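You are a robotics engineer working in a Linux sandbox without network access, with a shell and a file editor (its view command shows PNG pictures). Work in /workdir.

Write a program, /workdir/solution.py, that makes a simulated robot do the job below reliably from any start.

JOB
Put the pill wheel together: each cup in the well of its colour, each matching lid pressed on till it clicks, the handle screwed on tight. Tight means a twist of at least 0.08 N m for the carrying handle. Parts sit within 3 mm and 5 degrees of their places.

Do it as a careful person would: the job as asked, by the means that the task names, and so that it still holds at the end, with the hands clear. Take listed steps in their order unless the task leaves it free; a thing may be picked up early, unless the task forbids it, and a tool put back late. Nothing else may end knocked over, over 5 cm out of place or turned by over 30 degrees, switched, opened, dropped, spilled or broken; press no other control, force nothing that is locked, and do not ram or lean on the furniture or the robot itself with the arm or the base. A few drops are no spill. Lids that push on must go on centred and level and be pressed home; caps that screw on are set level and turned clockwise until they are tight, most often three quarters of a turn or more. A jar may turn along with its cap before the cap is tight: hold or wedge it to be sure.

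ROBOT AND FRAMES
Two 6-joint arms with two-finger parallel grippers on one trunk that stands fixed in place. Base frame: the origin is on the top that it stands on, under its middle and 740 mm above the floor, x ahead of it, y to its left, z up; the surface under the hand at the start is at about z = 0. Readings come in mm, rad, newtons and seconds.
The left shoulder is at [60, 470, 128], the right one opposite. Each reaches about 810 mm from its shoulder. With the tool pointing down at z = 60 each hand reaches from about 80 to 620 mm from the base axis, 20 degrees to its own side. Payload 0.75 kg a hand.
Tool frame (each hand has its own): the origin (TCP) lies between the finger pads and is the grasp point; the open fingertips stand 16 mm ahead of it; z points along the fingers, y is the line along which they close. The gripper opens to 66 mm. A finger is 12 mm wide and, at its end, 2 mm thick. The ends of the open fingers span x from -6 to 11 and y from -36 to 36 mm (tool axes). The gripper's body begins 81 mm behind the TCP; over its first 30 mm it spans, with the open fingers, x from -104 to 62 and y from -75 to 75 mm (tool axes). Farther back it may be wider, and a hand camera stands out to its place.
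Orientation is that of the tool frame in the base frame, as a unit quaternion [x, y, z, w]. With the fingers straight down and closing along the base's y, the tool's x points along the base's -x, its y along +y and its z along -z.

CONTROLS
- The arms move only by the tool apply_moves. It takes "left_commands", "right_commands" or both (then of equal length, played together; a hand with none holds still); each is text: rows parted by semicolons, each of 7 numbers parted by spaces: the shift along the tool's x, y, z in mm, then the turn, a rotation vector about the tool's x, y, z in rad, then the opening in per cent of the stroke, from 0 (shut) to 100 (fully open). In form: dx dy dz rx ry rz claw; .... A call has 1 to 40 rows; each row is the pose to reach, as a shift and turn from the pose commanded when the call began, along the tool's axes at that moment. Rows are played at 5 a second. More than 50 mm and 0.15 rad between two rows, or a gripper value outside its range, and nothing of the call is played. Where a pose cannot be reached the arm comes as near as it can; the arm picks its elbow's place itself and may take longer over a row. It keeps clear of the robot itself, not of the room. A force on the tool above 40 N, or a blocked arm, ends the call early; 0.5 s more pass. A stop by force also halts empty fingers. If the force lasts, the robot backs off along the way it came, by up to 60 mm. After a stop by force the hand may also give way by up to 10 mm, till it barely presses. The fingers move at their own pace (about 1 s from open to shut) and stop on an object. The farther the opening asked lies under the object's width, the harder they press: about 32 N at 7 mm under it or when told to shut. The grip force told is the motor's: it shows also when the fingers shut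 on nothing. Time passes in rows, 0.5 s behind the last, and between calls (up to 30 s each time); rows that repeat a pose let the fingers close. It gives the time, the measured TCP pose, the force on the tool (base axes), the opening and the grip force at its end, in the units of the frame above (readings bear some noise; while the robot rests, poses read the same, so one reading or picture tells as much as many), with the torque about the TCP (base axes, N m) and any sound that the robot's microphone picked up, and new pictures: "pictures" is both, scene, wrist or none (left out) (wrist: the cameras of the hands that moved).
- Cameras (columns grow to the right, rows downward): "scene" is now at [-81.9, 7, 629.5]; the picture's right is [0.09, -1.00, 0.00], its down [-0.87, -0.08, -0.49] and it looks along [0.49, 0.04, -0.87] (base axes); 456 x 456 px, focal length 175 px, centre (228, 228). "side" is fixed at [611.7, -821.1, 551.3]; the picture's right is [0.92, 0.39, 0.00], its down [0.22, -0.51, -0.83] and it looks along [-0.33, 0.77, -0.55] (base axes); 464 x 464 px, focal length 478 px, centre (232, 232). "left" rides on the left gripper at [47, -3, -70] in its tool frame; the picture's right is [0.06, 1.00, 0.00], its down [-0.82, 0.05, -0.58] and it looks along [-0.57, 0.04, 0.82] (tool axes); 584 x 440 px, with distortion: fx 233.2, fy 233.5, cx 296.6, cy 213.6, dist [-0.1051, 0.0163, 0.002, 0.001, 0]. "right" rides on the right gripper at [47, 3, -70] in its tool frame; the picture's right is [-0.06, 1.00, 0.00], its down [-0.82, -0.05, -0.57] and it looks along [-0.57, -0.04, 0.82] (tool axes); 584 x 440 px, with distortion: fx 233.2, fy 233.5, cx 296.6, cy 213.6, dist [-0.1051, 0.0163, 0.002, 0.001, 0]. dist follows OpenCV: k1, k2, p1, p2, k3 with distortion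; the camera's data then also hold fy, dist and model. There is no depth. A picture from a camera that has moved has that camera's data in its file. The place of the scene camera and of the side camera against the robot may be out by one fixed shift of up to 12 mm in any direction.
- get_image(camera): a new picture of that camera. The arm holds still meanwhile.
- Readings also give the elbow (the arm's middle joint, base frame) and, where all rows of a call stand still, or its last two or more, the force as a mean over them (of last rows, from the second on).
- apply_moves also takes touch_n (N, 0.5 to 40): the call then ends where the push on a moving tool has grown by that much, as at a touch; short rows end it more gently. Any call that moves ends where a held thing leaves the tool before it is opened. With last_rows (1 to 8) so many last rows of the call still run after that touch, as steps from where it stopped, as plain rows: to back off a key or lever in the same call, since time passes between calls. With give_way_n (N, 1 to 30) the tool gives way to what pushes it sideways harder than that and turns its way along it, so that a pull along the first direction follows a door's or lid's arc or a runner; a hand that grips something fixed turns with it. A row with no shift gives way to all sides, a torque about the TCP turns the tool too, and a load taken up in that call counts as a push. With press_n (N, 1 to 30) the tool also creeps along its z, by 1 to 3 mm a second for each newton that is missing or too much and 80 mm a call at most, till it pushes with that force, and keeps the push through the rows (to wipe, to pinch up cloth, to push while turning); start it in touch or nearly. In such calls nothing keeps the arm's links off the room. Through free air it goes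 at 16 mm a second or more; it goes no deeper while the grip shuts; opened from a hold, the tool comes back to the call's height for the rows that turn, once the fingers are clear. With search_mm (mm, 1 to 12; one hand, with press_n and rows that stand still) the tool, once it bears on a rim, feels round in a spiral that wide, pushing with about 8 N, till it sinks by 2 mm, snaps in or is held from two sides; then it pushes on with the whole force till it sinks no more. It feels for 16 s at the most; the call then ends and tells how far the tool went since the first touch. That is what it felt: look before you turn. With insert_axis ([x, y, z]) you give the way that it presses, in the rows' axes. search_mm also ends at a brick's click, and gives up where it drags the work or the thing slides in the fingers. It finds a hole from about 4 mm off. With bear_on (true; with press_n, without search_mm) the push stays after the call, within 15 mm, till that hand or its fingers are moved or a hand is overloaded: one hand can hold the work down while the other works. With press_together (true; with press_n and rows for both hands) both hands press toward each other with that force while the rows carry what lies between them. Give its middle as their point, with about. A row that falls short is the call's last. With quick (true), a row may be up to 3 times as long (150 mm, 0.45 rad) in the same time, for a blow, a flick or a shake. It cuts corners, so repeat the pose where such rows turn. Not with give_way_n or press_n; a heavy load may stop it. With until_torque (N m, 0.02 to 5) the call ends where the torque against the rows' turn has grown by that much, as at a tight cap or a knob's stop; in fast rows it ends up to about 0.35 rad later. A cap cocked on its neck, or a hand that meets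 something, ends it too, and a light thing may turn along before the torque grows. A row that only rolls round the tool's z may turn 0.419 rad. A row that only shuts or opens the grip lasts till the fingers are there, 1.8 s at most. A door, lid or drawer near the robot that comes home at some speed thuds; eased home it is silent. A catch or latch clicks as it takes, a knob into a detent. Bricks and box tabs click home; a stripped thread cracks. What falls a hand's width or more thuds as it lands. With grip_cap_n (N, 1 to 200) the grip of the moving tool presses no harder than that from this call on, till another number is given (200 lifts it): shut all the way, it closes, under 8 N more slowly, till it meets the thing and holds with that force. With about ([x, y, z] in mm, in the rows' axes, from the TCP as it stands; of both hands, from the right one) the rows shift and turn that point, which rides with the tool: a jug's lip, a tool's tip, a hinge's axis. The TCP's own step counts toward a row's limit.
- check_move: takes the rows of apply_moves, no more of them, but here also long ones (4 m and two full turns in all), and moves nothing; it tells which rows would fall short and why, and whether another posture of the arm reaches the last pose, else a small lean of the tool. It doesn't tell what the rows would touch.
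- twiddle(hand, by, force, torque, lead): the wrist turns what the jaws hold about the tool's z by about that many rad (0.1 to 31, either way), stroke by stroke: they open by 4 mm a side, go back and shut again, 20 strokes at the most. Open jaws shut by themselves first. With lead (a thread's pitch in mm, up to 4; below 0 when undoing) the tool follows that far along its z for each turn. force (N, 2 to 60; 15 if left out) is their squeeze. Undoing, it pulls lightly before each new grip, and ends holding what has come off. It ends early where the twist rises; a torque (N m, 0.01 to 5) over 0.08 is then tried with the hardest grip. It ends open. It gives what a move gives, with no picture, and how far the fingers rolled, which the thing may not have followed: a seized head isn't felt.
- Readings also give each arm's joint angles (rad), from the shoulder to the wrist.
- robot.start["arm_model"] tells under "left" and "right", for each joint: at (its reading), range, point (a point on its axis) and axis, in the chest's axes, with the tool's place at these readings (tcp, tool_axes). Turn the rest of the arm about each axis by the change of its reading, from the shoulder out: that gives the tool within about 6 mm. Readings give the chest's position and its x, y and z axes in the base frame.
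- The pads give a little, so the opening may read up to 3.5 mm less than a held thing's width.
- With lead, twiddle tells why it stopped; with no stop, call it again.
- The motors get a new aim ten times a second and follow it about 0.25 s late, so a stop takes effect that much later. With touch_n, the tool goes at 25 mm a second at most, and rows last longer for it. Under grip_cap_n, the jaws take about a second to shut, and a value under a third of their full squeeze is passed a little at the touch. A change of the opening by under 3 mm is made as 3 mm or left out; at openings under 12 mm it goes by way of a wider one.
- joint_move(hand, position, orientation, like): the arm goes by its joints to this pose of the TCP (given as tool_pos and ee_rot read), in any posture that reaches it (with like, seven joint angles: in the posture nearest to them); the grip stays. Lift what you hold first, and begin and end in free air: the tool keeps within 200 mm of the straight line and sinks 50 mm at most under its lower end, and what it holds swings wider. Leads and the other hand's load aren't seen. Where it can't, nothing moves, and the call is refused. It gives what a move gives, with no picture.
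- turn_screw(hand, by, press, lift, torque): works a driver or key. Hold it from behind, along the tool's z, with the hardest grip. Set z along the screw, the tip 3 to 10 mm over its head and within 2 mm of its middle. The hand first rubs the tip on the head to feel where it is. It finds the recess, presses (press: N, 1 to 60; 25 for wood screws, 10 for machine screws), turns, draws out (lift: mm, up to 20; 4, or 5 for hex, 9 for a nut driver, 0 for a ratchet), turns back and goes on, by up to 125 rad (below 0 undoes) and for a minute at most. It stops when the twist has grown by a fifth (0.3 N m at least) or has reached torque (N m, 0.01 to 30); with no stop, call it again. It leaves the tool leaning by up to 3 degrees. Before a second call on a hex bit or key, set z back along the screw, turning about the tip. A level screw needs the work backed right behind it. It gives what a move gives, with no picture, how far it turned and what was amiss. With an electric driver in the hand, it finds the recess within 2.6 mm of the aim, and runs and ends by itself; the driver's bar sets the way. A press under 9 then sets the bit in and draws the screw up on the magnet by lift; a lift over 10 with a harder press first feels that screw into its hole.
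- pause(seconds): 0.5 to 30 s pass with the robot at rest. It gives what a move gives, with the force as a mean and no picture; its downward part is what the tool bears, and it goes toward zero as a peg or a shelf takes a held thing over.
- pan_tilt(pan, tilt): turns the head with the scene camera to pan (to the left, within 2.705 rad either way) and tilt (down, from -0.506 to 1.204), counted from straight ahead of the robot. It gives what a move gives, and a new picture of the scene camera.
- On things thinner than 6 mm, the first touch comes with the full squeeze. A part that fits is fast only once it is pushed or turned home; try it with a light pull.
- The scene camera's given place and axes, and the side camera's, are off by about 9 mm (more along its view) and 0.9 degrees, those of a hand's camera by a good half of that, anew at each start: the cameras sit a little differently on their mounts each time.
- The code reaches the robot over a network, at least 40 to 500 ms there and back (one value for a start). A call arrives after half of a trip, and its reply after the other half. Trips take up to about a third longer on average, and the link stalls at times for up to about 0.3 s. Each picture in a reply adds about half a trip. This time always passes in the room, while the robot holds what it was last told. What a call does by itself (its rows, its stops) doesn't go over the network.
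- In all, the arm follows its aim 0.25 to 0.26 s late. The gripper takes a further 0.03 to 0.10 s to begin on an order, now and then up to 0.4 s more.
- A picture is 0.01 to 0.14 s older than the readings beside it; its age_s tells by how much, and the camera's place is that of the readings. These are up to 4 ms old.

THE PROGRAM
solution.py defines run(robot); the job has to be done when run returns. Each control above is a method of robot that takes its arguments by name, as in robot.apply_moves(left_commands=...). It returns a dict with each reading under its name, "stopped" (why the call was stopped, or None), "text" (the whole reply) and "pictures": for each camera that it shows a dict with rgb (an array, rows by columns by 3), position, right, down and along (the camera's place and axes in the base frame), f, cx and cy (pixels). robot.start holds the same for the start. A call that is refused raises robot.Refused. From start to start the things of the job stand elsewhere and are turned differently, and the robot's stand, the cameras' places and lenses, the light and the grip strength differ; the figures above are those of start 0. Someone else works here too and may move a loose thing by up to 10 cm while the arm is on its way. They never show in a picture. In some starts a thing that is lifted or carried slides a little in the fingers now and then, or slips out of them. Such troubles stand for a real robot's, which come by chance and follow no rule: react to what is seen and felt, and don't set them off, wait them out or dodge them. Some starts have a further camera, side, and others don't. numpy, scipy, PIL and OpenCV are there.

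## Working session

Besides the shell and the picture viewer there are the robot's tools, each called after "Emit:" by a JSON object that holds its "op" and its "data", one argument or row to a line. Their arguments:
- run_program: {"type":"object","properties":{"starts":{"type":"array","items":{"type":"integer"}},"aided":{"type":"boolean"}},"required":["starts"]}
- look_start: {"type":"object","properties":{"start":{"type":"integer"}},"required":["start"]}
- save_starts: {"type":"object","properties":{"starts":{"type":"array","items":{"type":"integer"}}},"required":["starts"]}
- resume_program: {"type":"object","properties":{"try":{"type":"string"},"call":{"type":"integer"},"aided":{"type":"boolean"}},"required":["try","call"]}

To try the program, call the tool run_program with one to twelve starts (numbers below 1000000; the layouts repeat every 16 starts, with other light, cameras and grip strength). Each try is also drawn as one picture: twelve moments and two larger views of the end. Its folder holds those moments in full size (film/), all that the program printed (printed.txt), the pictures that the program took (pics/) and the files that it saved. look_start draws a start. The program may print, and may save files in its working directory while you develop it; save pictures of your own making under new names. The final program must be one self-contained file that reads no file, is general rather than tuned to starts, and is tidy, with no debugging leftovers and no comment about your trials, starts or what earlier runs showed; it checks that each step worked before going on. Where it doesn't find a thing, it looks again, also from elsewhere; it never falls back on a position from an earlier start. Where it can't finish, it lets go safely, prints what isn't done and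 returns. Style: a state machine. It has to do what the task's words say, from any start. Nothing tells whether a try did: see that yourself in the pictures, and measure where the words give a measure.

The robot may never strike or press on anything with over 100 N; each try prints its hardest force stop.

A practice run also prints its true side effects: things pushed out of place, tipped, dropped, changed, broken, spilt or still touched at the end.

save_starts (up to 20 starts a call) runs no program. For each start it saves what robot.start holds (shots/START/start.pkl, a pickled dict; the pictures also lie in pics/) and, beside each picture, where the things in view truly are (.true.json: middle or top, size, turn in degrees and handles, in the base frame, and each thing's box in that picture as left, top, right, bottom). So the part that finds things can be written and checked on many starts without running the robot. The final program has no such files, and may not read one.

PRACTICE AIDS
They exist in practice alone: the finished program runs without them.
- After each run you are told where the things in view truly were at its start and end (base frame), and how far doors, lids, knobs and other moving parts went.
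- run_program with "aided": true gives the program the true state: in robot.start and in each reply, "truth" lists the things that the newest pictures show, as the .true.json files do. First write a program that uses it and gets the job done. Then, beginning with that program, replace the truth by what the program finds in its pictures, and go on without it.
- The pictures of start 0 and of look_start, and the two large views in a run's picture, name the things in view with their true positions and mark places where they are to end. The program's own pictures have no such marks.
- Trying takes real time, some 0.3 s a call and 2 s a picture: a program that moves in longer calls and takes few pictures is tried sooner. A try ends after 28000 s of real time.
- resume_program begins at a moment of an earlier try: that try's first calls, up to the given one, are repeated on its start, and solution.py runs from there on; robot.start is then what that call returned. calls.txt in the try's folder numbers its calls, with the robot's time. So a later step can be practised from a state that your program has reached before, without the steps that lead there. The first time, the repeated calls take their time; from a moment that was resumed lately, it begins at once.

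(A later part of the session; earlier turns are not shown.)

```bash
cd /workdir && wc -l src/*.py && cat src/a_head.py src/b_vision.py
```

```text
   160 src/a_head.py
   524 src/b_vision.py
   266 src/c_arm.py
   193 src/d_table.py
   258 src/e_plan.py
   714 src/f_job.py
  2115 total
"""Puts the weekly pill wheel together: cups, then lids, then the carrying handle.

The head camera maps the table and the hand cameras measure each part by fitting its outline.
Every sight of the wheel also refines a model of each arm's joint and camera errors.
Lengths are in mm, angles in rad, poses are 4 x 4 matrices in the base frame unless noted.
"""
from collections import Counter, namedtuple
from itertools import product

import cv2
import numpy as np
from scipy.optimize import minimize
from scipy.spatial.transform import Rotation

COLOURS = ("red", "orange", "yellow", "green", "teal", "blue", "purple")
HUES = np.array([2.0, 21.0, 44.0, 110.0, 185.0, 227.0, 273.0])
HUE_SPREAD = np.array([12.0, 13.0, 33.0, 28.0, 20.0, 20.0, 22.0])
WHITE, IVORY, BLACK = -1, -2, -3  # the plate, the handle, the fingers
VIVID, FAINT = 0.27, 0.13  # least saturations; glare leaves only a faint colour

# The wheel; its frame has x toward the red well, and the colours follow clockwise.
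PLATE_RADIUS, PLATE_TOP = 104.3, 9.0
RING_OUTER, RING_INNER, RING_TOP = 21.8, 18.75, 21.0
STUD_RADIUS, STUD_TOP = 4.0, 21.0
LID_SEAT = 31.0
WELLS = np.array([[66.0 * np.cos(a), 66.0 * np.sin(a), PLATE_TOP]
                  for a in -2 * np.pi / 7 * np.arange(7)])

# Loose parts as (radius, height) profiles, each with its origin in the middle of its foot.
PROFILES = {
    "cup": ((17.4, 0.0), (18.0, 0.7), (18.0, 39.4), (17.5, 40.0)),
    "lid": ((21.0, 0.0), (21.0, 12.4), (20.4, 13.0)),
    "handle": ((15.0, 0.0), (15.0, 4.0), (8.5, 14.0), (8.5, 54.0), (16.2, 60.0), (16.2, 76.0), (12.2, 80.0)),
}
HEIGHT = {kind: profile[-1][1] for kind, profile in PROFILES.items()}
RADIUS = {kind: max(r for r, _ in profile) for kind, profile in PROFILES.items()}

Part = namedtuple("Part", "kind colour")
HANDLE = Part("handle", IVORY)
PARTS = [Part(kind, colour) for kind in ("cup", "lid") for colour in range(7)] + [HANDLE]

# The gripper, in the tool frame. Finger points give y from the finger's inner face.
STROKE = 66.0
FINGERTIP = np.array([3.4, 0.0, 16.0])
PAD = np.array([3.4, 0.0, 12.0])
GRIPPER_MIDDLE = np.array([-20.0, 0.0, -70.0])
FINGER_OUTLINE = np.array([[-16.7, 6.3, -66.0], [-26.0, 6.8, -51.0], [-1.5, 0.0, 16.0],
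                           [8.4, 0.0, 16.0], [8.4, 1.7, 16.0], [15.65, 19.3, -22.0],
                           [29.0, 22.0, -46.0], [29.0, 70.0, -46.0], [-16.7, 70.0, -66.0]])

# The arms: waist, shoulder, elbow, forearm twist, wrist pitch, wrist roll.
UPPER_ARM, FOREARM, HAND, ELBOW_CRANK = 305.88, 300.03, 199.7, 0.196
REAL_JOINTS = [0, 1, 3, 4, 5, 6]
STIFFNESS = np.array([43.0, 265.0, 227.0, 10.0, 37.0, 10.0])  # N m per rad
SLIGHT_TURN = np.array([2.0, 5.0, 4.0, 5.0, 4.0, 5.0]) / 1000  # too little to reverse a joint for
PARKED = np.array([0.0, -0.3, 1.8, 0.0, 1.5, 0.0])
ROBOT_BODY = ((0, 0, 55, 80), (-12, 0, 30, 200), (-35, 0, 32, 700),  # x, y, radius, height
              (60, 470, 105, 40), (60, 470, 72, 330), (60, -470, 105, 40), (60, -470, 72, 330))
UP = np.array([0.0, 0.0, 1.0])
FULL_TURN = np.linspace(0, 2 * np.pi, 24, endpoint=False)


# ---------------------------------------------------------------- geometry

def rotation(vector):
    return cv2.Rodrigues(np.asarray(vector, float))[0]


def turn_of(matrix):
    return Rotation.from_matrix(matrix[:3, :3]).as_rotvec()


def pose(position=(0, 0, 0), matrix=np.eye(3)):
    result = np.eye(4)
    result[:3, :3], result[:3, 3] = matrix, position
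    return result


def about_y(angle):
    return pose(matrix=rotation([0, angle, 0]))


def about_z(angle):
    return pose(matrix=rotation([0, 0, angle]))


def nudge(step):
    """The pose for a shift and a rotation vector."""
    return pose(step[:3], rotation(step[3:]))


def step_of(frame):
    return np.r_[frame[:3, 3], turn_of(frame)]


def inverse(frame):
    return pose(-frame[:3, :3].T @ frame[:3, 3], frame[:3, :3].T)


def carry(frame, points):
    return np.asarray(points, float) @ frame[:3, :3].T + frame[:3, 3]


def raised(frame, height):
    return pose(UP * height) @ frame


def norm(vectors):
    return np.linalg.norm(vectors, axis=-1)


def unit(vectors):
    return vectors / np.maximum(norm(vectors), 1e-6)[..., None]


def wrap(angle):
    return (angle + np.pi) % (2 * np.pi) - np.pi


def bearing(vector):
    return np.arctan2(vector[1], vector[0])


def circle(radius, height, at=(0, 0), count=48):
    angles = np.linspace(0, 2 * np.pi, count, endpoint=False)
    return np.c_[at[0] + radius * np.cos(angles), at[1] + radius * np.sin(angles),
                 np.full(count, height)]


def lathe(profile, at=(0, 0, 0)):
    return np.vstack([circle(r, z + at[2], at) for r, z in profile])


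def middle_of(part, frame):
    return carry(frame, UP * HEIGHT[part.kind] / 2)


def radius_at(kind, heights):
    return np.interp(heights, *np.transpose(PROFILES[kind])[::-1])


def padded(kind, margin):
    """Points on a part's surface, a little out from it."""
    return lathe([(r + margin, z + margin * np.sign(z)) for r, z in PROFILES[kind]])


def alike(first, second, shift, turn):
    return norm(step_of(inverse(first) @ second) / ([shift] * 3 + [turn] * 3)) < 1


def derivative(function, size, delta=1e-4):
    """The Jacobian at zero of a function of a vector."""
    base = function(np.zeros(size))
    return np.stack([(function(d) - base) / delta for d in np.eye(size) * delta], axis=-1)


def spread(shift, height, tilt, spin):
    """A covariance for the pose of a round thing, in its own frame."""
    return np.diag(np.square([shift, shift, height, tilt, tilt, spin]))


# ---------------------------------------------------------------- pictures

Body = namedtuple("Body", "colour pieces hole", defaults=((),))
Fit = namedtuple("Fit", "frame covariance support count")
Sighting = namedtuple("Sighting", "overlap frame")


class Picture:
    """A white-balanced picture with its camera model, colour classes and hidden pixels."""

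    def __init__(self, data, frame=None):
        self.focal = np.array([data["f"], data.get("fy", data["f"])])
        self.centre = np.array([data["cx"], data["cy"]])
        self.distortion = np.asarray(data.get("dist", np.zeros(5)), float)
        self.frame = self.stated_frame(data) if frame is None else frame
        rgb = data["rgb"].astype(np.float32)
        self.shape = rgb.shape[:2]
        self.hidden = np.zeros(self.shape, np.uint8)
        tint, self.level = self.neutral(rgb)
        self.rgb = rgb / tint
        self.smooth = blurred(self.rgb, 0.6)
        hue, self.saturation, self.value = cv2.split(cv2.cvtColor(self.smooth, cv2.COLOR_RGB2HSV))
        self.off_hue = np.abs((hue[..., None] - HUES.astype(np.float32) + 180) % 360 - 180)
        nearest = self.off_hue.argmin(-1)
        tinted = (self.off_hue.min(-1) < HUE_SPREAD[nearest]) & (self.saturation * self.value > 0.1 * self.level)
        self.faint_classes = np.where(tinted & (self.saturation > FAINT), nearest, WHITE)
        self.classes = np.where(self.saturation > VIVID, self.faint_classes, WHITE)

    @staticmethod
    def stated_frame(data):
        axes = np.column_stack([data["right"], data["down"], data["along"]])
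        return pose(data["position"], Rotation.from_matrix(axes).as_matrix())

    def neutral(self, rgb):
        """The tint and the brightness of the table top."""
        pixels = np.stack(np.meshgrid(np.arange(2, self.shape[1], 5), np.arange(2, self.shape[0], 5)), -1)
        samples = rgb[pixels[..., 1], pixels[..., 0]]
        table = on_table(self.on_level(pixels, 0.0))
        samples = samples[table] if table.sum() > 200 else samples.reshape(-1, 3)
        brightness = samples.mean(1)
        usable = (brightness > 0.55 * np.percentile(brightness, 80)) & (samples.max(1) < 250)
        if usable.sum() > 50:
            samples, brightness = samples[usable], brightness[usable]
        tints = samples / np.maximum(brightness, 1)[:, None]
        near = np.ones(len(tints), bool)
        for width in (0.3, 0.15, 0.08):
            distance = norm(tints - np.median(tints[near], axis=0))
            near = distance <= max(width, distance.min())
        return np.median(tints[near], axis=0).clip(0.3), float(np.median(brightness[near]))

    def pixels(self, points):
        """Projects points given in the camera's frame."""
        flat = points[..., :2] / np.maximum(points[..., 2:], 1.0)
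        return self.distort(flat.clip(-8, 8)) * self.focal + self.centre

    def distort(self, flat):
        k1, k2, p1, p2, k3 = self.distortion
        x, y = flat[..., 0], flat[..., 1]
        r = np.minimum(x * x + y * y, 5.0)
        gain = 1 + r * (k1 + r * (k2 + r * k3))
        return np.stack([x * gain + 2 * p1 * x * y + p2 * (r + 2 * x * x),
                         y * gain + 2 * p2 * x * y + p1 * (r + 2 * y * y)], -1)

    def project(self, points):
        return self.pixels(carry(inverse(self.frame), points))

    def on_level(self, pixels, height):
        """Where the rays through these pixels meet a level plane."""
        wanted = (np.asarray(pixels, float) - self.centre) / self.focal
        flat = wanted
        for _ in range(10):
            flat = flat + wanted - self.distort(flat)
        rays = np.concatenate([flat, np.ones_like(flat[..., :1])], -1) @ self.frame[:3, :3].T
        origin = self.frame[:3, 3]
        return origin + rays * (height - origin[2]) / np.minimum(rays[..., 2:], -1e-3)

    def usable(self, pixels, margin=2):
        inside = ((pixels >= margin) & (pixels < np.array(self.shape[::-1]) - 1 - margin)).all(-1)
        return inside & (lookup(self.hidden, pixels) == 0)

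    def cover(self, points, canvas=None, value=1):
        """Paints the convex outline of points in the base frame, by default as hidden."""
        canvas = self.hidden if canvas is None else canvas
        hull = cv2.convexHull(np.round(self.project(points) * 8).astype(np.int32))
        cv2.fillConvexPoly(canvas, hull, int(value), shift=3)
        return canvas

    def hide_fingers(self, tool, opening):
        corners = FINGER_OUTLINE + [0, opening / 2, 0]
        outline = np.vstack([np.linspace(a, b, 6) for a, b in zip(corners, np.roll(corners, -1, 0))])
        for side in (-1, 1):
            polygon = np.round(self.project(carry(tool, outline * [1, side, 1]))).astype(np.int32)
            cv2.fillPoly(self.hidden, [polygon], 1)
            cv2.polylines(self.hidden, [polygon], True, 1, 3)
        self.hidden[int(0.9 * self.shape[0]):] = 1


def on_table(points):
    return (points[..., 0] > -50) & (points[..., 0] < 720) & (np.abs(points[..., 1]) < 660)


def remote(point):
    """Whether a place is so near the table's edge that other things may stand there."""
    return point[0] > 630 or abs(point[1]) > 600


def lookup(image, pixels):
    columns = np.round(pixels[..., 0]).clip(0, image.shape[1] - 1).astype(int)
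    return image[np.round(pixels[..., 1]).clip(0, image.shape[0] - 1).astype(int), columns]


def sample(image, pixels):
    pixels = pixels.astype(np.float32)
    return cv2.remap(image, pixels[..., 0], pixels[..., 1], cv2.INTER_LINEAR)


def blurred(image, width):
    return cv2.GaussianBlur(image, (0, 0), width)


def morph(mask, operation, rows, columns=None):
    return cv2.morphologyEx(mask.astype(np.uint8), operation, np.ones((rows, columns or rows), np.uint8))


def chroma_axis(colour):
    rgb = cv2.cvtColor(np.float32([[[HUES[colour], 1, 1]]]), cv2.COLOR_HSV2RGB)[0, 0]
    return (rgb - rgb.mean()) / norm(rgb - rgb.mean())


# ---------------------------------------------------------------- fitting outlines

def silhouette(picture, frame, piece, spacing=3.5):
    """Points along the outline of a convex piece, with their pixels and outward normals."""
    seen = carry(inverse(picture.frame) @ frame, piece)
    if seen[:, 2].min() < 8:
        return np.zeros((0, 3)), np.zeros((0, 2)), np.zeros((0, 2))
    hull = cv2.convexHull((seen[:, :2] / seen[:, 2:]).astype(np.float32), returnPoints=False).ravel()
    hull = np.r_[hull, hull[0]]
    corners = picture.pixels(seen[hull])
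    lengths = np.r_[0, np.cumsum(norm(np.diff(corners, axis=0)))]
    at = np.linspace(0, lengths[-1], int(np.clip(lengths[-1] / spacing, 12, 300)), endpoint=False)
    points = np.stack([np.interp(at, lengths, piece[hull, i]) for i in range(3)], -1)
    pixels = picture.project(carry(frame, points))
    along = np.roll(pixels, -1, 0) - np.roll(pixels, 1, 0)
    normals = unit(np.c_[along[:, 1], -along[:, 0]])
    return points, pixels, normals * np.sign(np.sum(normals * (pixels - pixels.mean(0))))


def body_mask(picture, frame, body):
    shape = np.zeros(picture.shape, np.uint8)
    for piece in body.pieces:
        picture.cover(carry(frame, piece), shape)
    if len(body.hole):
        upper, lower = (picture.cover(carry(frame, rim), np.zeros_like(shape)) for rim in body.hole)
        shape &= ~(upper & lower)
    return shape


def visible_outlines(picture, frame, bodies, ground=None):
    """Yields (colour, points, pixels, normals) where a body stands out against plain background."""
    owner = np.zeros(picture.shape, np.uint8)
    distance = [norm(carry(frame, body.pieces[0].mean(0)) - picture.frame[:3, 3]) for body in bodies]
    for index in np.argsort(distance)[::-1]:
        owner[body_mask(picture, frame, bodies[index]) > 0] = index + 1
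    edges = [(index + 1, body.colour, piece, 1) for index, body in enumerate(bodies) for piece in body.pieces]
    edges += [(index + 1, body.colour, rim, -1) for index, body in enumerate(bodies) for rim in body.hole]
    edges += [] if ground is None else [(0, WHITE, ground, 1)]
    for label, colour, piece, outward in edges:
        points, pixels, normals = silhouette(picture, frame, piece)
        normals = normals * outward
        keep = lookup(owner, pixels - 1.5 * normals) == label
        for gap in (1.5, 3.5):
            keep &= lookup(owner, pixels + gap * normals) == 0
        for gap in (-2.5, 2.5):
            keep &= picture.usable(pixels + gap * normals)
        if keep.any():
            yield colour, points[keep], pixels[keep], normals[keep]


def find_edges(picture, colour, pixels, normals, reach):
    """Searches along the normals for the edge of a body. Returns offsets and which were found."""
    offsets = np.arange(-reach - 2.0, reach + 2.01, 0.5)
    path = pixels[:, None] + normals[:, None] * offsets[:, None]
    profile = sample(picture.rgb, path)
    brightness = profile.mean(2)
    chroma = norm(profile - brightness[..., None])
    vividness = chroma / (brightness + 0.1 * picture.level)
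    inner, outer = np.s_[:, :-8], np.s_[:, 8:]
    if colour == BLACK:
        signal = -brightness
        valid = brightness[inner] < 0.7 * brightness[outer]
    elif colour == IVORY:
        tones = np.log(sample(picture.smooth, path) + 0.2 * picture.level) * picture.level
        change = np.diff(tones, axis=1, prepend=tones[:, :1])
< truncated lines 364-407 >
...s)
        found = np.vstack(found + [np.zeros((0, 7))])
        if len(found) < 6:
            return Fit(guess, prior, 0.0, 0)
        step, covariance, misses = adjust(
            lambda trial: picture.project(carry(guess @ nudge(trial), found[:, :3])),
            step, prior, found[:, 3:5], found[:, 5:], reach)
        matched = int(np.sum(np.abs(misses) < 1.0))
    return Fit(guess @ nudge(step), covariance, matched / expected, matched)


def fit_fingers(picture, tool, opening):
    """The pose of the fingers in a hand picture, as a step from the assumed tool pose."""
    spans = ((2, 1, 0.04, 0.7, 20), (3, 2, 0.2, 0.8, 8), (5, 4, 0.3, 0.95, 20))
    corners = FINGER_OUTLINE + [0, opening / 2, 0]
    points, ahead = (np.vstack([(corners[a] + np.linspace(start + lead, end + lead, count)[:, None]
                                 * (corners[b] - corners[a])) * [1, side, 1]
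                                for side in (-1, 1) for a, b, start, end, count in spans])
                     for lead in (0.0, 0.01))
    sides = np.repeat([1, -1], len(points) // 2)[:, None]
    prior = np.diag(np.square([7, 7, 7, 0.012, 0.012, 0.012]))
    step, covariance, support = np.zeros(6), prior, 0.0
    for reach in (40, 30, 16, 8, 4, 3):
        frame = tool @ nudge(step)
        pixels = picture.project(carry(frame, points))
        along = picture.project(carry(frame, ahead)) - pixels
        normals = sides * unit(np.c_[along[:, 1], -along[:, 0]])
        offsets, ok = find_edges(picture, BLACK, pixels, normals, reach)
        if ok.sum() < 20:
            return Fit(np.eye(4), prior, 0.0, 0)
        step, covariance, misses = adjust(
            lambda trial: picture.project(carry(tool @ nudge(trial), points[ok])),
            step, prior, (pixels + normals * offsets[:, None])[ok], normals[ok], reach)
        support = np.sum(np.abs(misses) < 1.0) / len(points)
    return Fit(nudge(step), covariance, support, int(ok.sum()))


PLATE_RIM = circle(PLATE_RADIUS, PLATE_TOP - 1.4, count=120)


def body_of(part):
    """A part's colour and its shape as convex pieces."""
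    profile = PROFILES[part.kind]
    spans = (profile[:3], profile[2:4], profile[3:]) if part == HANDLE else (profile,)
    return Body(part.colour, [lathe(span) for span in spans])


def seat_of(part):
    """Where a part's foot belongs, in the wheel's frame."""
    if part == HANDLE:
        return UP * PLATE_TOP
    return WELLS[part.colour] + UP * LID_SEAT * (part.kind == "lid")


def wheel_bodies(fitted):
    """The seven wells with what they hold."""
    bodies = []
    for colour, well in enumerate(WELLS):
        pieces = [np.vstack([circle(RING_OUTER, z, well) for z in (PLATE_TOP, RING_TOP)])]
        hole = [circle(RING_INNER, z, well) for z in (PLATE_TOP, RING_TOP - 1.2)]
        held = [lathe(PROFILES[part.kind], seat_of(part)) for part in PARTS if part in fitted and part.colour == colour]
        bodies.append(Body(colour, pieces + held, () if held else hole))
    return bodies


def wells_mask(picture, wheel, fitted):
    return np.max([body_mask(picture, wheel, body) for body in wheel_bodies(fitted)], axis=0)


# ---------------------------------------------------------------- finding things

def top_view(picture, image, grid, height):
    """An image resampled as seen from above on a level plane; zero where it isn't seen."""
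    points = np.dstack([grid, np.full(grid.shape[:2], height)])
    seen = carry(inverse(picture.frame), points)
    pixels = picture.pixels(seen)
    visible = picture.usable(pixels, 0) & (seen[..., 2] > 0.4 * norm(seen))
    return sample(image.astype(np.float32), pixels) * visible


def table_grid(centre, half_size, cell):
    ticks = np.arange(-half_size, half_size + cell / 2, cell)
    return np.dstack(np.meshgrid(centre[0] + ticks, centre[1] + ticks, indexing="ij"))


def find_wheel(picture, centre, half_size, fitted, cell=2.5):
    """The pose where most wells show their colours, and a score for each well."""
    grid = table_grid(centre, half_size + 95, cell)
    radius = norm(table_grid((0, 0), 30, cell))
    brightness = picture.rgb.mean(2)
    chroma = picture.rgb - brightness[..., None]
    responses = []
    for colour in range(7):
        along = chroma @ chroma_axis(colour)
        across = np.sqrt(np.maximum(np.sum(chroma ** 2, axis=2) - along ** 2, 0))
        strength = ((along - 2.0 * across) / (brightness + 0.1 * picture.level) / 0.25).clip(0, 1)
        filled = Part("cup", colour) in fitted
        top = PLATE_TOP + HEIGHT["cup"] - 3 if filled else RING_TOP - 2
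        footprint = np.minimum(*(top_view(picture, strength, grid, z) for z in (PLATE_TOP + 3, top)))
        solid = (radius < 19) if filled else (radius > 17.5) & (radius < 23)
        clear = (radius > 26) & (radius < 30) | ((radius < 11) & (not filled))
        kernel = solid / solid.sum() - 0.7 * clear / clear.sum()
        response = cv2.filter2D(footprint, -1, kernel.astype(np.float32))
        responses.append(np.sqrt(blurred(response, 2.0 / cell).clip(0)))
    border = int(round(70 / cell))
    rows, columns = np.array(grid.shape[:2]) - 2 * border
    best = (-1.0, None, None)
    for yaw in np.arange(0, 2 * np.pi, 0.05):
        shifts = border + np.round(carry(about_z(yaw), WELLS)[:, :2] / cell).astype(int)
        scores = np.array([r[i:i + rows, j:j + columns] for r, (i, j) in zip(responses, shifts)])
        total = scores.sum(0)
        i, j = np.unravel_index(total.argmax(), total.shape)
        if total[i, j] > best[0]:
            best = (total[i, j], pose([*grid[i + border, j + border], 0]) @ about_z(yaw), scores[:, i, j])
    return best[1:]


def find_sheets(picture, wheel, cell=5.0):
    """The outlines on the table of big pale things that stand at its far side."""
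    grid = table_grid((90, 0), 650, cell)
    busy = top_view(picture, (picture.value > 1.25 * picture.level) | (picture.classes != WHITE), grid, 0.0) > 0.5
    busy &= (norm(grid - wheel[:2, 3]) > PLATE_RADIUS + 25) & (np.abs(grid[..., 1]) < 540)
    busy[-1] = True
    busy = morph(busy, cv2.MORPH_CLOSE, 3)
    solid = morph(cv2.fillPoly(np.zeros_like(busy), contours(busy), 1), cv2.MORPH_OPEN, 9, 31)
    hulls = [cv2.convexHull(contour)[:, 0] for contour in contours(solid) if contour[:, 0, 1].max() == len(grid) - 1]
    return [grid[hull[:, 1], hull[:, 0]] for hull in hulls]


def contours(mask):
    return cv2.findContours(mask, cv2.RETR_EXTERNAL, cv2.CHAIN_APPROX_SIMPLE)[0]


def pale_mask(picture, contrast):
    """Where the picture is colourless and brighter than the table round about."""
    shrink = max(1.0, 130 * picture.focal[0] / picture.frame[2, 3] / 31)
    brightness = np.where(picture.hidden > 0, picture.level, picture.value).clip(0, 255).astype(np.uint8)
    small = cv2.resize(brightness, None, fx=1 / shrink, fy=1 / shrink, interpolation=cv2.INTER_AREA)
    background = cv2.resize(cv2.medianBlur(small, 31), picture.shape[::-1])
    return (picture.value > contrast * np.maximum(background, 0.6 * picture.level)) & (picture.saturation < 0.38)


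def blobs(picture, colour, faint):
    """Filled masks of the patches of one colour."""
    shown = picture.hidden == 0
    classes = picture.faint_classes if faint else picture.classes
    mask = pale_mask(picture, 1.08 if faint else 1.2) if colour == IVORY else classes == colour
    for contour in contours(morph(mask & shown, cv2.MORPH_CLOSE, 3 if colour == IVORY else 5)):
        if cv2.contourArea(contour) >= 14:
            outline = contour if colour == IVORY else cv2.convexHull(contour)
            yield cv2.fillPoly(np.zeros(picture.shape, np.uint8), [outline], 1) & shown


def plain_around(picture, blob):
    """How much of a blob's surroundings looks like bare table."""
    near, far = (morph(blob, cv2.MORPH_DILATE, size) for size in (7, 15))
    ring = (far > near) & (picture.hidden == 0)
    plain = (picture.classes[ring] == WHITE) & (np.abs(picture.value[ring] / picture.level - 0.9) < 0.45)
    return plain.sum() / max(len(plain), 1)


def centroid(mask):
    moments = cv2.moments(mask, True)
    return np.array([moments["m10"], moments["m01"]]) / max(moments["m00"], 1)


def match_blob(picture, blob, body, attitude):
    """Shifts a body over the table until it covers a blob."""
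    corners = np.vstack(body.pieces)
    middle = carry(attitude, corners.mean(0))
    wanted = picture.on_level(centroid(blob), middle[2])
    frame = pose(wanted - middle) @ attitude
    for last in (False, False, True):
        shape = body_mask(picture, frame, body) & (picture.hidden == 0)
        if last or not shape.any():
            shown = picture.usable(picture.project(carry(frame, corners))).mean()
            overlap = np.count_nonzero(shape & blob) / np.count_nonzero(shape | blob)
            return Sighting(overlap * min(1.0, 0.3 + shown), frame)
        frame = pose(wanted - picture.on_level(centroid(shape), middle[2])) @ frame


def pointing(kind, middle, axis):
    """The pose of a part with this middle and this axis."""
    attitude = about_z(bearing(axis)) @ about_y(np.arctan2(norm(axis[:2]), axis[2]))
    return pose(middle) @ attitude @ pose(-UP * HEIGHT[kind] / 2)


def lying(kind, yaw):
    return pointing(kind, UP * RADIUS[kind], about_z(yaw)[:3, 0])


def end_over_end(kind, frame):
    return frame @ pose(UP * HEIGHT[kind]) @ about_y(np.pi)


def match_part(picture, blob, part, may_lie):
    """The best reading of a blob as a part that stands on the table, or else lies on it."""
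    body, kind = body_of(part), part.kind
    best = match_blob(picture, blob, body, np.eye(4))
    shape = body_mask(picture, best.frame, body) & (picture.hidden == 0)
    size = np.count_nonzero(blob) / max(np.count_nonzero(shape), 1)
    if not may_lie or best.overlap > 0.93 or not 0.3 < size < 3:
        return best
    match = lambda yaw: match_blob(picture, blob, body, lying(kind, yaw))
    overlap = lambda sighting: sighting.overlap
    rough = max(map(match, np.arange(0, 2 * np.pi if kind == "handle" else np.pi, np.pi / 8)), key=overlap)
    fine = max(map(match, bearing(rough.frame[:, 2]) + np.array([-0.16, -0.08, 0, 0.08, 0.16])), key=overlap)
    return fine if fine.overlap > best.overlap + 0.03 else best


def find_stray(views, part):
    """The pose of a cup or lid on the wheel that covers the most evidence, or None."""
    def covered(frame):
        return np.concatenate([evidence[body_mask(picture, frame, body) > 0] for picture, evidence in views])

    def refine(axis):
        frame = lambda step: pointing(part.kind, middle + 6 * step[:3], rotation(np.r_[0.3 * step[3:], 0]) @ axis)
        options = {"initial_simplex": np.eye(6, 5), "xatol": 0.05, "fatol": 5}
        return frame(minimize(lambda step: -covered(frame(step)).sum(), np.zeros(5),
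                              method="Nelder-Mead", options=options).x)

    body, grid = body_of(part), table_grid((0, 0), PLATE_RADIUS + 45, 5.0).reshape(-1, 2)
    points = np.vstack([np.c_[grid, np.full(len(grid), height)] for height in range(10, 85, 5)])
    votes = sum(lookup(blurred(evidence.clip(0), 8), picture.project(points)) ** 0.5 for picture, evidence in views)
    middle = points[votes.argmax()]
    axes = [UP] + [carry(about_z(yaw) @ about_y(tilt), UP) for tilt in (0.6, 1.2) for yaw in FULL_TURN[::4]]
    best = max(map(refine, axes), key=lambda frame: covered(frame).sum())
    evidence = covered(best)
    convincing = np.sum(evidence > 0) > 0.1 * len(evidence) + 3 * np.sum(evidence == -1)
    if not convincing or norm(middle_of(part, best) - middle) > 35:
        return None
    return settled_lid(middle_of(part, best), best[:3, 2]) if part.kind == "lid" else best


def settled_lid(middle, axis):
    """The pose of a lid on the plate, where it seems too high because its side mirrors the white."""
    x, y, z = middle - 3 * UP
    level = PLATE_TOP + HEIGHT["lid"] / 2
    if np.hypot(x, y) < 40 and z < level + 4.5:
        return pointing("lid", [x, y, level], UP)
    return pointing("lid", [x, y, z], axis)


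def find_stray_handle(views, part):
    """The pose of the handle on the wheel whose outline meets the most edges on both sides, or None."""
    def score(guesses, blur):
        middles, axes, total = guesses[:, None, :3], unit(guesses[:, None, 3:]), 0
        centres = middles + axes * (heights - HEIGHT[part.kind] / 2)
        for picture, edges in views:
            edges = blurred(edges, blur) - 0.8 * blurred(edges, 6 * blur)
            across = np.cross(axes, unit(middles - picture.frame[:3, 3]))
            ahead, aside = radii * np.sin(angles) * np.cross(unit(across), axes), radii * np.cos(angles) * unit(across)
            inside, weights = picture.project(centres), np.where(angles.T, 1, norm(across))
            halves = (picture.project(centres + ahead + side * aside) for side in (-1, 1))
            rises = (np.sum(lookup(edges, half) * unit(inside - half), -1) for half in halves)
            total += np.prod([np.mean(np.maximum(rise, -0.5 * rise) * weights, 1) for rise in rises], 0) ** 0.5
        lowest = (centres[..., 2] - radii.T * norm(axes[..., :2])).min(1)
        return total / len(views) * (lowest > 4 - blur)

    arc = np.array([0.2, 0.6, 1.0, 1.4])  # half an outline: round the foot, up a flank, round the knob
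    angles = np.r_[-arc, np.zeros(14), arc][:, None]
    heights = np.pad(np.linspace(1, 76, 14), len(arc), "edge")[:, None]
    radii, random = radius_at(part.kind, heights), np.random.default_rng(0)
    guesses = random.uniform([-110, -110, 20, -1, -1, -1], [110, 110, 95, 1, 1, 1], (100000, 6))
    for size in np.geomspace(4, 0.25, 9):
        best = guesses[np.argsort(-score(guesses, max(size, 0.7)))[:int(240 * size)]]
        guesses = np.vstack([best, random.normal(best.repeat(30, 0), np.repeat([size, size / 25], 3))])
    return pointing(part.kind, best[0, :3], best[0, 3:]) if score(best[:1], 0.7)[0] > 0.14 else None


def shows_top(picture, kind, frame):
    """Whether the end that a pose has on top is a cup's mouth or a lid's label; None if in doubt."""
    end, grid = frame @ pose(UP * HEIGHT[kind]), table_grid((0, 0), 17, 1.0)
    radius, sight = norm(grid), (picture.frame - end)[:3, 3]
    pixels = picture.project(carry(end, np.dstack([grid, np.zeros_like(radius)])))
    if sight @ end[:3, 2] < 0.45 * norm(sight) or not picture.usable(pixels[radius < 17]).all():
        return None
    face = blurred(sample(picture.rgb, pixels), 0.7)
    if kind == "cup":  # a mouth has its rim brighter than its middle
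        sign, low, high = np.median(norm(face)[np.abs(radius - 16.3) < 0.6]), 1.25, 1.6
    else:  # a label has thin strokes
        disc = cv2.getStructuringElement(cv2.MORPH_ELLIPSE, (7, 7))
        strokes = cv2.morphologyEx(face, cv2.MORPH_CLOSE, disc) - cv2.morphologyEx(face, cv2.MORPH_OPEN, disc)
        sign, low, high = norm(strokes)[radius < 8].mean(), 0.05, 0.09
    sign /= np.median(norm(face)[radius < 10]) + 1
    return None if low < sign < high else sign >= high
```

```bash
cd /workdir && sed -n 160,225p src/b_vision.py; cat src/c_arm.py
```

```text
def visible_outlines(picture, frame, bodies, ground=None):
    """Yields (colour, points, pixels, normals) where a body stands out against plain background."""
    owner = np.zeros(picture.shape, np.uint8)
    distance = [norm(carry(frame, body.pieces[0].mean(0)) - picture.frame[:3, 3]) for body in bodies]
    for index in np.argsort(distance)[::-1]:
        owner[body_mask(picture, frame, bodies[index]) > 0] = index + 1
    edges = [(index + 1, body.colour, piece, 1) for index, body in enumerate(bodies) for piece in body.pieces]
    edges += [(index + 1, body.colour, rim, -1) for index, body in enumerate(bodies) for rim in body.hole]
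    edges += [] if ground is None else [(0, WHITE, ground, 1)]
    for label, colour, piece, outward in edges:
        points, pixels, normals = silhouette(picture, frame, piece)
        normals = normals * outward
        keep = lookup(owner, pixels - 1.5 * normals) == label
        for gap in (1.5, 3.5):
            keep &= lookup(owner, pixels + gap * normals) == 0
        for gap in (-2.5, 2.5):
            keep &= picture.usable(pixels + gap * normals)
        if keep.any():
            yield colour, points[keep], pixels[keep], normals[keep]


def find_edges(picture, colour, pixels, normals, reach):
    """Searches along the normals for the edge of a body. Returns offsets and which were found."""
    offsets = np.arange(-reach - 2.0, reach + 2.01, 0.5)
    path = pixels[:, None] + normals[:, None] * offsets[:, None]
    profile = sample(picture.rgb, path)
    brightness = profile.mean(2)
    chroma = norm(profile - brightness[..., None])
    vividness = chroma / (brightness + 0.1 * picture.level)
    inner, outer = np.s_[:, :-8], np.s_[:, 8:]
    if colour == BLACK:
        signal = -brightness
        valid = brightness[inner] < 0.7 * brightness[outer]
    elif colour == IVORY:
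        tones = np.log(sample(picture.smooth, path) + 0.2 * picture.level) * picture.level
        change = np.diff(tones, axis=1, prepend=tones[:, :1])
        signal = -np.cumsum(norm(change) - 0.2 * change.sum(2), axis=1)
        valid = (vividness[inner] < 0.25) & (norm(tones[inner] - tones[outer]) > 0.06 * picture.level)
    elif colour == WHITE:
        signal = brightness
        valid = ((brightness[inner] > 1.08 * brightness[outer]) & (brightness[outer] > 0.25 * picture.level)
                 & (vividness[inner] < 0.2) & (vividness[outer] < 0.2))
    else:
        signal = profile @ chroma_axis(colour)
        valid = ((signal[inner] > 0.9 * chroma[inner]) & (vividness[inner] > 0.11)
                 & (vividness[outer] < 0.45 * vividness[inner]) & (signal[outer] < 0.5 * signal[inner]))
    usable = picture.usable(path, 0)
    valid &= usable[inner] & usable[outer]
    drop = (signal[:, 3:-5] - signal[:, 5:-3]) * valid * (1 - 0.4 * (offsets[4:-4] / reach) ** 2)
    best, rows = drop.argmax(1), np.arange(len(pixels))
    window = signal[rows[:, None], best[:, None] + np.arange(9)]
    weight = np.maximum(window[:, :-1] - window[:, 1:], 0) ** 2 + 1e-9
    exact = offsets[best + 4] + weight @ (0.5 * np.arange(8) - 1.75) / weight.sum(1)
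    return exact, drop[rows, best] > 0.02 * picture.level


def adjust(project, step, prior, pixels, normals, reach):
    """Robustly moves projected points onto edges. Returns the step, its covariance, the misses."""
    def miss(trial):
        return np.sum((project(trial) - pixels) * normals, axis=1)

    slope = derivative(lambda d: miss(step + d), len(step))
    known = np.linalg.inv(prior)
    for scale in np.geomspace(max(reach / 2, 0.6), max(reach / 7, 0.5), 5):
        error = miss(step)
        weight = 1 / (1 + (error / scale) ** 2) / max(scale, 1.0) ** 2

# ---------------------------------------------------------------- arms

def forward(joints):
    """The tool's pose from the shoulder."""
    waist, shoulder, elbow, twist, pitch, roll = joints
    return (about_z(waist) @ about_y(shoulder + ELBOW_CRANK) @ pose(UP * UPPER_ARM)
            @ about_y(elbow - ELBOW_CRANK) @ pose(UP * FOREARM)
            @ about_z(twist) @ about_y(pitch) @ pose(UP * HAND) @ about_z(roll))


def joints_for(tool):
    """The joint angles for a tool pose given from the shoulder; the elbow stays up."""
    wrist = tool[:3, 3] - HAND * tool[:3, 2]
    cosine = (wrist @ wrist - UPPER_ARM ** 2 - FOREARM ** 2) / (2 * UPPER_ARM * FOREARM)
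    bend = np.arccos(np.clip(cosine, -1, 1))
    lean = np.arctan2(norm(wrist[:2]), wrist[2]) - np.arctan2(FOREARM * np.sin(bend),
                                                              UPPER_ARM + FOREARM * np.cos(bend))
    rest = (about_z(bearing(wrist)) @ about_y(lean + bend))[:3, :3].T @ tool[:3, :3]
    return np.array([bearing(wrist), lean - ELBOW_CRANK, bend + ELBOW_CRANK, bearing(rest[:, 2]),
                     np.arccos(np.clip(rest[2, 2], -1, 1)), np.arctan2(rest[2, 1], -rest[2, 0])])


class Interrupted(Exception):
    """A move ended early: by force, because a held thing was lost, or for lack of reach."""


class Arm:
    """One arm, moved by joint angles so that the play of each joint can be allowed for."""

    def __init__(self, robot, name):
        self.robot, self.name = robot, name
        start = robot.start
        self.shoulder = pose(np.add(start["arm_model"][name]["point"][1], start["chest position"]))
        side = -1 if name == "left" else 1
        self.mirror = np.array([side, 1, 1, side, 1, side])
        self.errors = np.zeros(12)
        self.learned_lag = np.zeros((2, 6))
        self.wanted_opening, self.clicked = STROKE, False
        self.read(start)
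        self.aim, self.aim_known = self.joints.copy(), False
        self.mount = inverse(self.stated(self.joints)) @ Picture.stated_frame(start["pictures"][name])

    def stated(self, joints):
        return self.shoulder @ forward(joints)

    def tool(self, errors=None):
        """Where the fingers truly are."""
        return self.stated(self.joints + (self.errors if errors is None else errors)[:6])

    def camera(self, errors=None):
        errors = self.errors if errors is None else errors
        return self.tool(errors) @ nudge(errors[6:]) @ self.mount

    def solve(self, tool):
        """The joint readings at which the fingers truly have this pose."""
        return joints_for(inverse(self.shoulder) @ tool) - self.errors[:6]

    def read(self, reply):
        """Takes in a reply; the finely read tool pose sharpens the coarsely read joints."""
        value = lambda key: np.array(reply[f"{self.name}_{key}"], float)
        joints = value("joint angles")[REAL_JOINTS] * self.mirror
        tool = inverse(pose(value("tool_pos"), Rotation.from_quat(value("ee_rot")).as_matrix()))
        misfit = lambda d: np.r_[step_of(tool @ self.stated(joints + d)) / ([0.1] * 3 + [1e-3] * 3), d / 6e-4]
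        self.joints = joints - np.linalg.lstsq(derivative(misfit, 6), misfit(np.zeros(6)), rcond=None)[0]
        self.opening = float(value("gripper_width"))
        self.force, self.torque, self.reply = value("contact_force"), value("torque"), reply
        self.clicked |= "snap" in str(reply.get("heard"))

    def lag(self, joints, rising):
        """How far each joint comes to rest from its command, by the way that it moved."""
        load = (norm(forward(joints)[:2, 3]) - 300) / 240
        usual = np.array([[2, 30 + 20 * load, 10 + 3 * load, 2, 5, 3],
                          [-2, -1 + 7 * load, -2 + 2 * load, -2, -3, -3]]) / 1000 + self.learned_lag
        return np.where(rising, usual[1], usual[0])

    def jump(self, joints):
        """Goes to these joint angles by an absolute command, which also makes the command known."""
        tool = self.stated(joints)
        reply = self.robot.joint_move(hand=self.name, position=tool[:3, 3].tolist(),
                                      orientation=Rotation.from_matrix(tool[:3, :3]).as_quat().tolist(),
                                      like=np.insert(joints * self.mirror, 2, 0.0).tolist())
        self.read(reply)
        self.aim, self.aim_known = joints.copy(), not reply["stopped"]

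    def play(self, commands, look=False, **options):
        """Sends joint commands as rows. Returns why the robot stopped, if it did."""
        for first in range(0, len(commands), 40):
            rows = commands[first:first + 40]
            origin, claw = inverse(self.stated(self.aim)), 100 * self.wanted_opening / STROKE
            text = ";".join(" ".join(f"{value:.5f}" for value in [*step_of(origin @ self.stated(row)), claw])
                            for row in rows)
            pictures = "wrist" if look and first + 40 >= len(commands) else "none"
            reply = self.robot.apply_moves(**{f"{self.name}_commands": text}, pictures=pictures, **options)
            self.read(reply)
            self.aim = rows[-1]
            stopped = reply["stopped"] or ("out of reach" if "out of reach" in reply["text"] else None)
            if stopped:
                self.aim, self.aim_known = self.joints.copy(), False
                return stopped
        return None

    def drive(self, commands, look=False):
        """Sends joint commands that have to be played to their end."""
        stopped = self.play(commands, look)
        if stopped:
            raise Interrupted(stopped)

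    def rows(self, start, end, pace, eased=True):
        """Joint commands from start to end, none more than pace (mm) from the one before."""
        count = 1
        while True:
            shares = np.linspace(0, 1, count + 1)
            shares = 1 - (1 - shares) ** 1.5 if eased else shares
            path = start + shares[:, None] * (end - start)
            frames = [self.stated(joints) for joints in path]
            steps = np.array([step_of(inverse(a) @ b) for a, b in zip(frames, frames[1:])])
            excess = max(norm(steps[:, :3]).max() / pace, norm(steps[:, 3:]).max() / 0.14)
            if excess <= 1:
                return list(path[1:])
            count = max(count + 1, int(count * excess))

    def go(self, *goals, pace=40.0, look=False, free=True):
        """Moves through goals given as joint readings. In free air it learns the joints' lag."""
        commands, at, aim = [], self.joints, self.aim
        for goal in goals:
            rising, slight = goal > at, np.abs(goal - at) < SLIGHT_TURN
            taut = np.where(slight, aim, at - self.lag(at, rising))
            end = np.where(slight, aim + goal - at, goal - self.lag(goal, rising))
            commands += self.rows(aim, taut, 45.0, eased=False) + self.rows(taut, end, pace)
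            before, at, aim = at, goal, end
        self.drive(commands + [aim], look)
        if free:
            moved = np.where(rising, 1, -1) * (self.joints - before) > 2 * SLIGHT_TURN
            surprise = (self.joints - self.aim - self.lag(self.joints, rising)).clip(-0.01, 0.01)
            self.learned_lag[rising.astype(int), np.arange(6)] += 0.25 * surprise * moved

    def reach(self, tool, **options):
        self.go(self.solve(tool), **options)

    def creep(self, shift):
        """Moves the command on by a small shift, whether or not the tool has kept up."""
        change = self.solve(pose(shift) @ self.tool()) - self.joints
        self.drive(self.rows(self.aim, self.aim + change, 1.5, eased=False))

    def rock(self):
        """Circles the fingers a little, from the wrist alone so that the push stays as it is."""
        swings = [[0, 0, 0, 0.03 * np.cos(a), 0.015 * np.sin(a), 0] for a in np.arange(12) * np.pi / 4]
        self.drive([*(self.aim + swings), self.aim])

    def follow(self, tools, newtons, **options):
        """Passes through close-set poses while pressing down. Returns why it stopped, if it did."""
        commands, at, lead = [], self.joints, self.aim - self.joints
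        for joints in map(self.solve, tools):
            lead = np.clip(lead + 5 * (joints - at), -self.lag(joints, False), -self.lag(joints, True))
            commands += self.rows(commands[-1] if commands else self.aim,
                                  joints + lead + self.push(newtons, joints), 30.0, eased=False)
            at = joints
        return self.play(commands, **options)

    def set_fingers(self, opening, squeeze=200, look=False):
        self.wanted_opening = float(np.clip(opening, 0, STROKE))
        self.play([self.aim] * 4, look, grip_cap_n=squeeze)

    @staticmethod
    def push(newtons, joints):
        """The change of the joint commands that presses straight down with this force."""
        sinking = derivative(lambda d: -forward(joints + d)[2, 3], 6) / 1000
        return newtons * sinking / STIFFNESS

    def picture(self):
        """The hand camera's picture of the present moment."""
        pictures = self.reply.get("pictures") or {}
        if self.name not in pictures:
            pictures = self.robot.get_image(camera=self.name)["pictures"]
        picture = Picture(pictures[self.name], self.camera())
        picture.hide_fingers(self.tool(), self.opening)
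        return picture


def hand_attitude(heading, lean):
    """Fingers down, the camera behind as seen along heading, the fingertips leaning ahead."""
    return about_z(heading) @ about_y(np.pi - lean)


class Tracker:
    """A Kalman filter over the errors of both arms and the place of the wheel."""

    WHEEL = np.s_[24:27]
    LOCAL = spread(0.4, 0.4, 0.004, 0.004)

    def __init__(self, arms):
        self.state = np.zeros(27)
        joints, mount = [0.03, 0.012, 0.012, 0.04, 0.035, 0.02], [7, 7, 7, 0.012, 0.012, 0.012]
        self.covariance = np.diag(np.square((joints + mount) * 2 + [1, 1, 0.01]))
        self.slots = {arm: np.s_[12 * index:12 * index + 12] for index, arm in enumerate(arms)}
        for arm, slot in self.slots.items():
            arm.errors = self.state[slot]

    def wheel(self, state=None):
        x, y, yaw = (self.state if state is None else state)[self.WHEEL]
        return pose([x, y, 0]) @ about_z(yaw)

    def place_wheel(self, frame):
        self.state[self.WHEEL] = *frame[:2, 3], bearing(frame[:, 0])
        self.loosen_wheel(30, 0.2)

    def loosen_wheel(self, shift, turn):
        self.covariance[self.WHEEL, self.WHEEL] += np.diag(np.square([shift, shift, turn]))

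    def update(self, slope, prior, step, covariance):
        """Takes over what a fit made of a prediction with this slope and prior."""
        gain = self.covariance @ slope.T @ np.linalg.inv(prior)
        self.state += gain @ step
        self.covariance += gain @ (covariance - prior) @ gain.T

    def see_fingers(self, arm):
        """Finds how the camera sits on the hand."""
        picture = arm.picture()
        picture.hidden[:] = 0
        fit = fit_fingers(picture, arm.tool(), arm.opening)
        if fit.support > 0.6:
            mount = np.arange(27)[self.slots[arm]][6:]
            self.state[mount] = step_of(inverse(fit.frame) @ nudge(self.state[mount]))
            self.covariance[np.ix_(mount, mount)] = 4 * fit.covariance + spread(0.3, 0.3, 0.002, 0.002)
        return fit.support > 0.6

    def prediction(self, arm):
        """How the wheel would seem displaced by each error, and the covariance of that."""
        back = inverse(self.wheel()) @ arm.camera()

        def displacement(change):
            state = self.state + change
            return step_of(back @ inverse(arm.camera(state[self.slots[arm]])) @ self.wheel(state))

        slope = derivative(displacement, 27)
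        return slope, slope @ self.covariance @ slope.T + self.LOCAL

    def see_wheel(self, arm, picture, bodies, reaches=(12, 6, 3, 2)):
        """Fits the wheel near its expected place. Returns the fit, or None where it isn't there."""
        for loose in (False, True):
            picture.frame = arm.camera()
            slope, prior = self.prediction(arm)
            fit = fit_outline(picture, self.wheel(), prior, bodies, reaches, PLATE_RIM)
            if fit.support < 0.5 or fit.count < 60:
                return None
            step = step_of(inverse(self.wheel()) @ fit.frame)
            if loose or step @ np.linalg.solve(prior, step) < 25:
                break
            self.loosen_wheel(10, 0.1)
        unmodelled = 0.03 * norm(step[:3]) + 3 * norm(step[3:])
        self.update(slope, prior, step, fit.covariance + unmodelled ** 2 * spread(1, 1, 0.005, 0.005))
        seen = inverse(picture.frame) @ fit.frame
        picture.frame = arm.camera()
        return fit._replace(frame=picture.frame @ seen)

    def recentre(self, arm, frame, afresh):
        """Starts the next fit from a rough sighting of the wheel."""
        level = [0, 1, 5]
        step = step_of(inverse(self.wheel()) @ frame)[level]
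        slope, prior = self.prediction(arm)
        if afresh or step @ np.linalg.solve((prior + spread(6, 0, 0, 0.05))[np.ix_(level, level)], step) > 12:
            self.place_wheel(frame)
        else:
            prior = prior[np.ix_(level, level)]
            self.update(slope[level], prior, step, prior)
```

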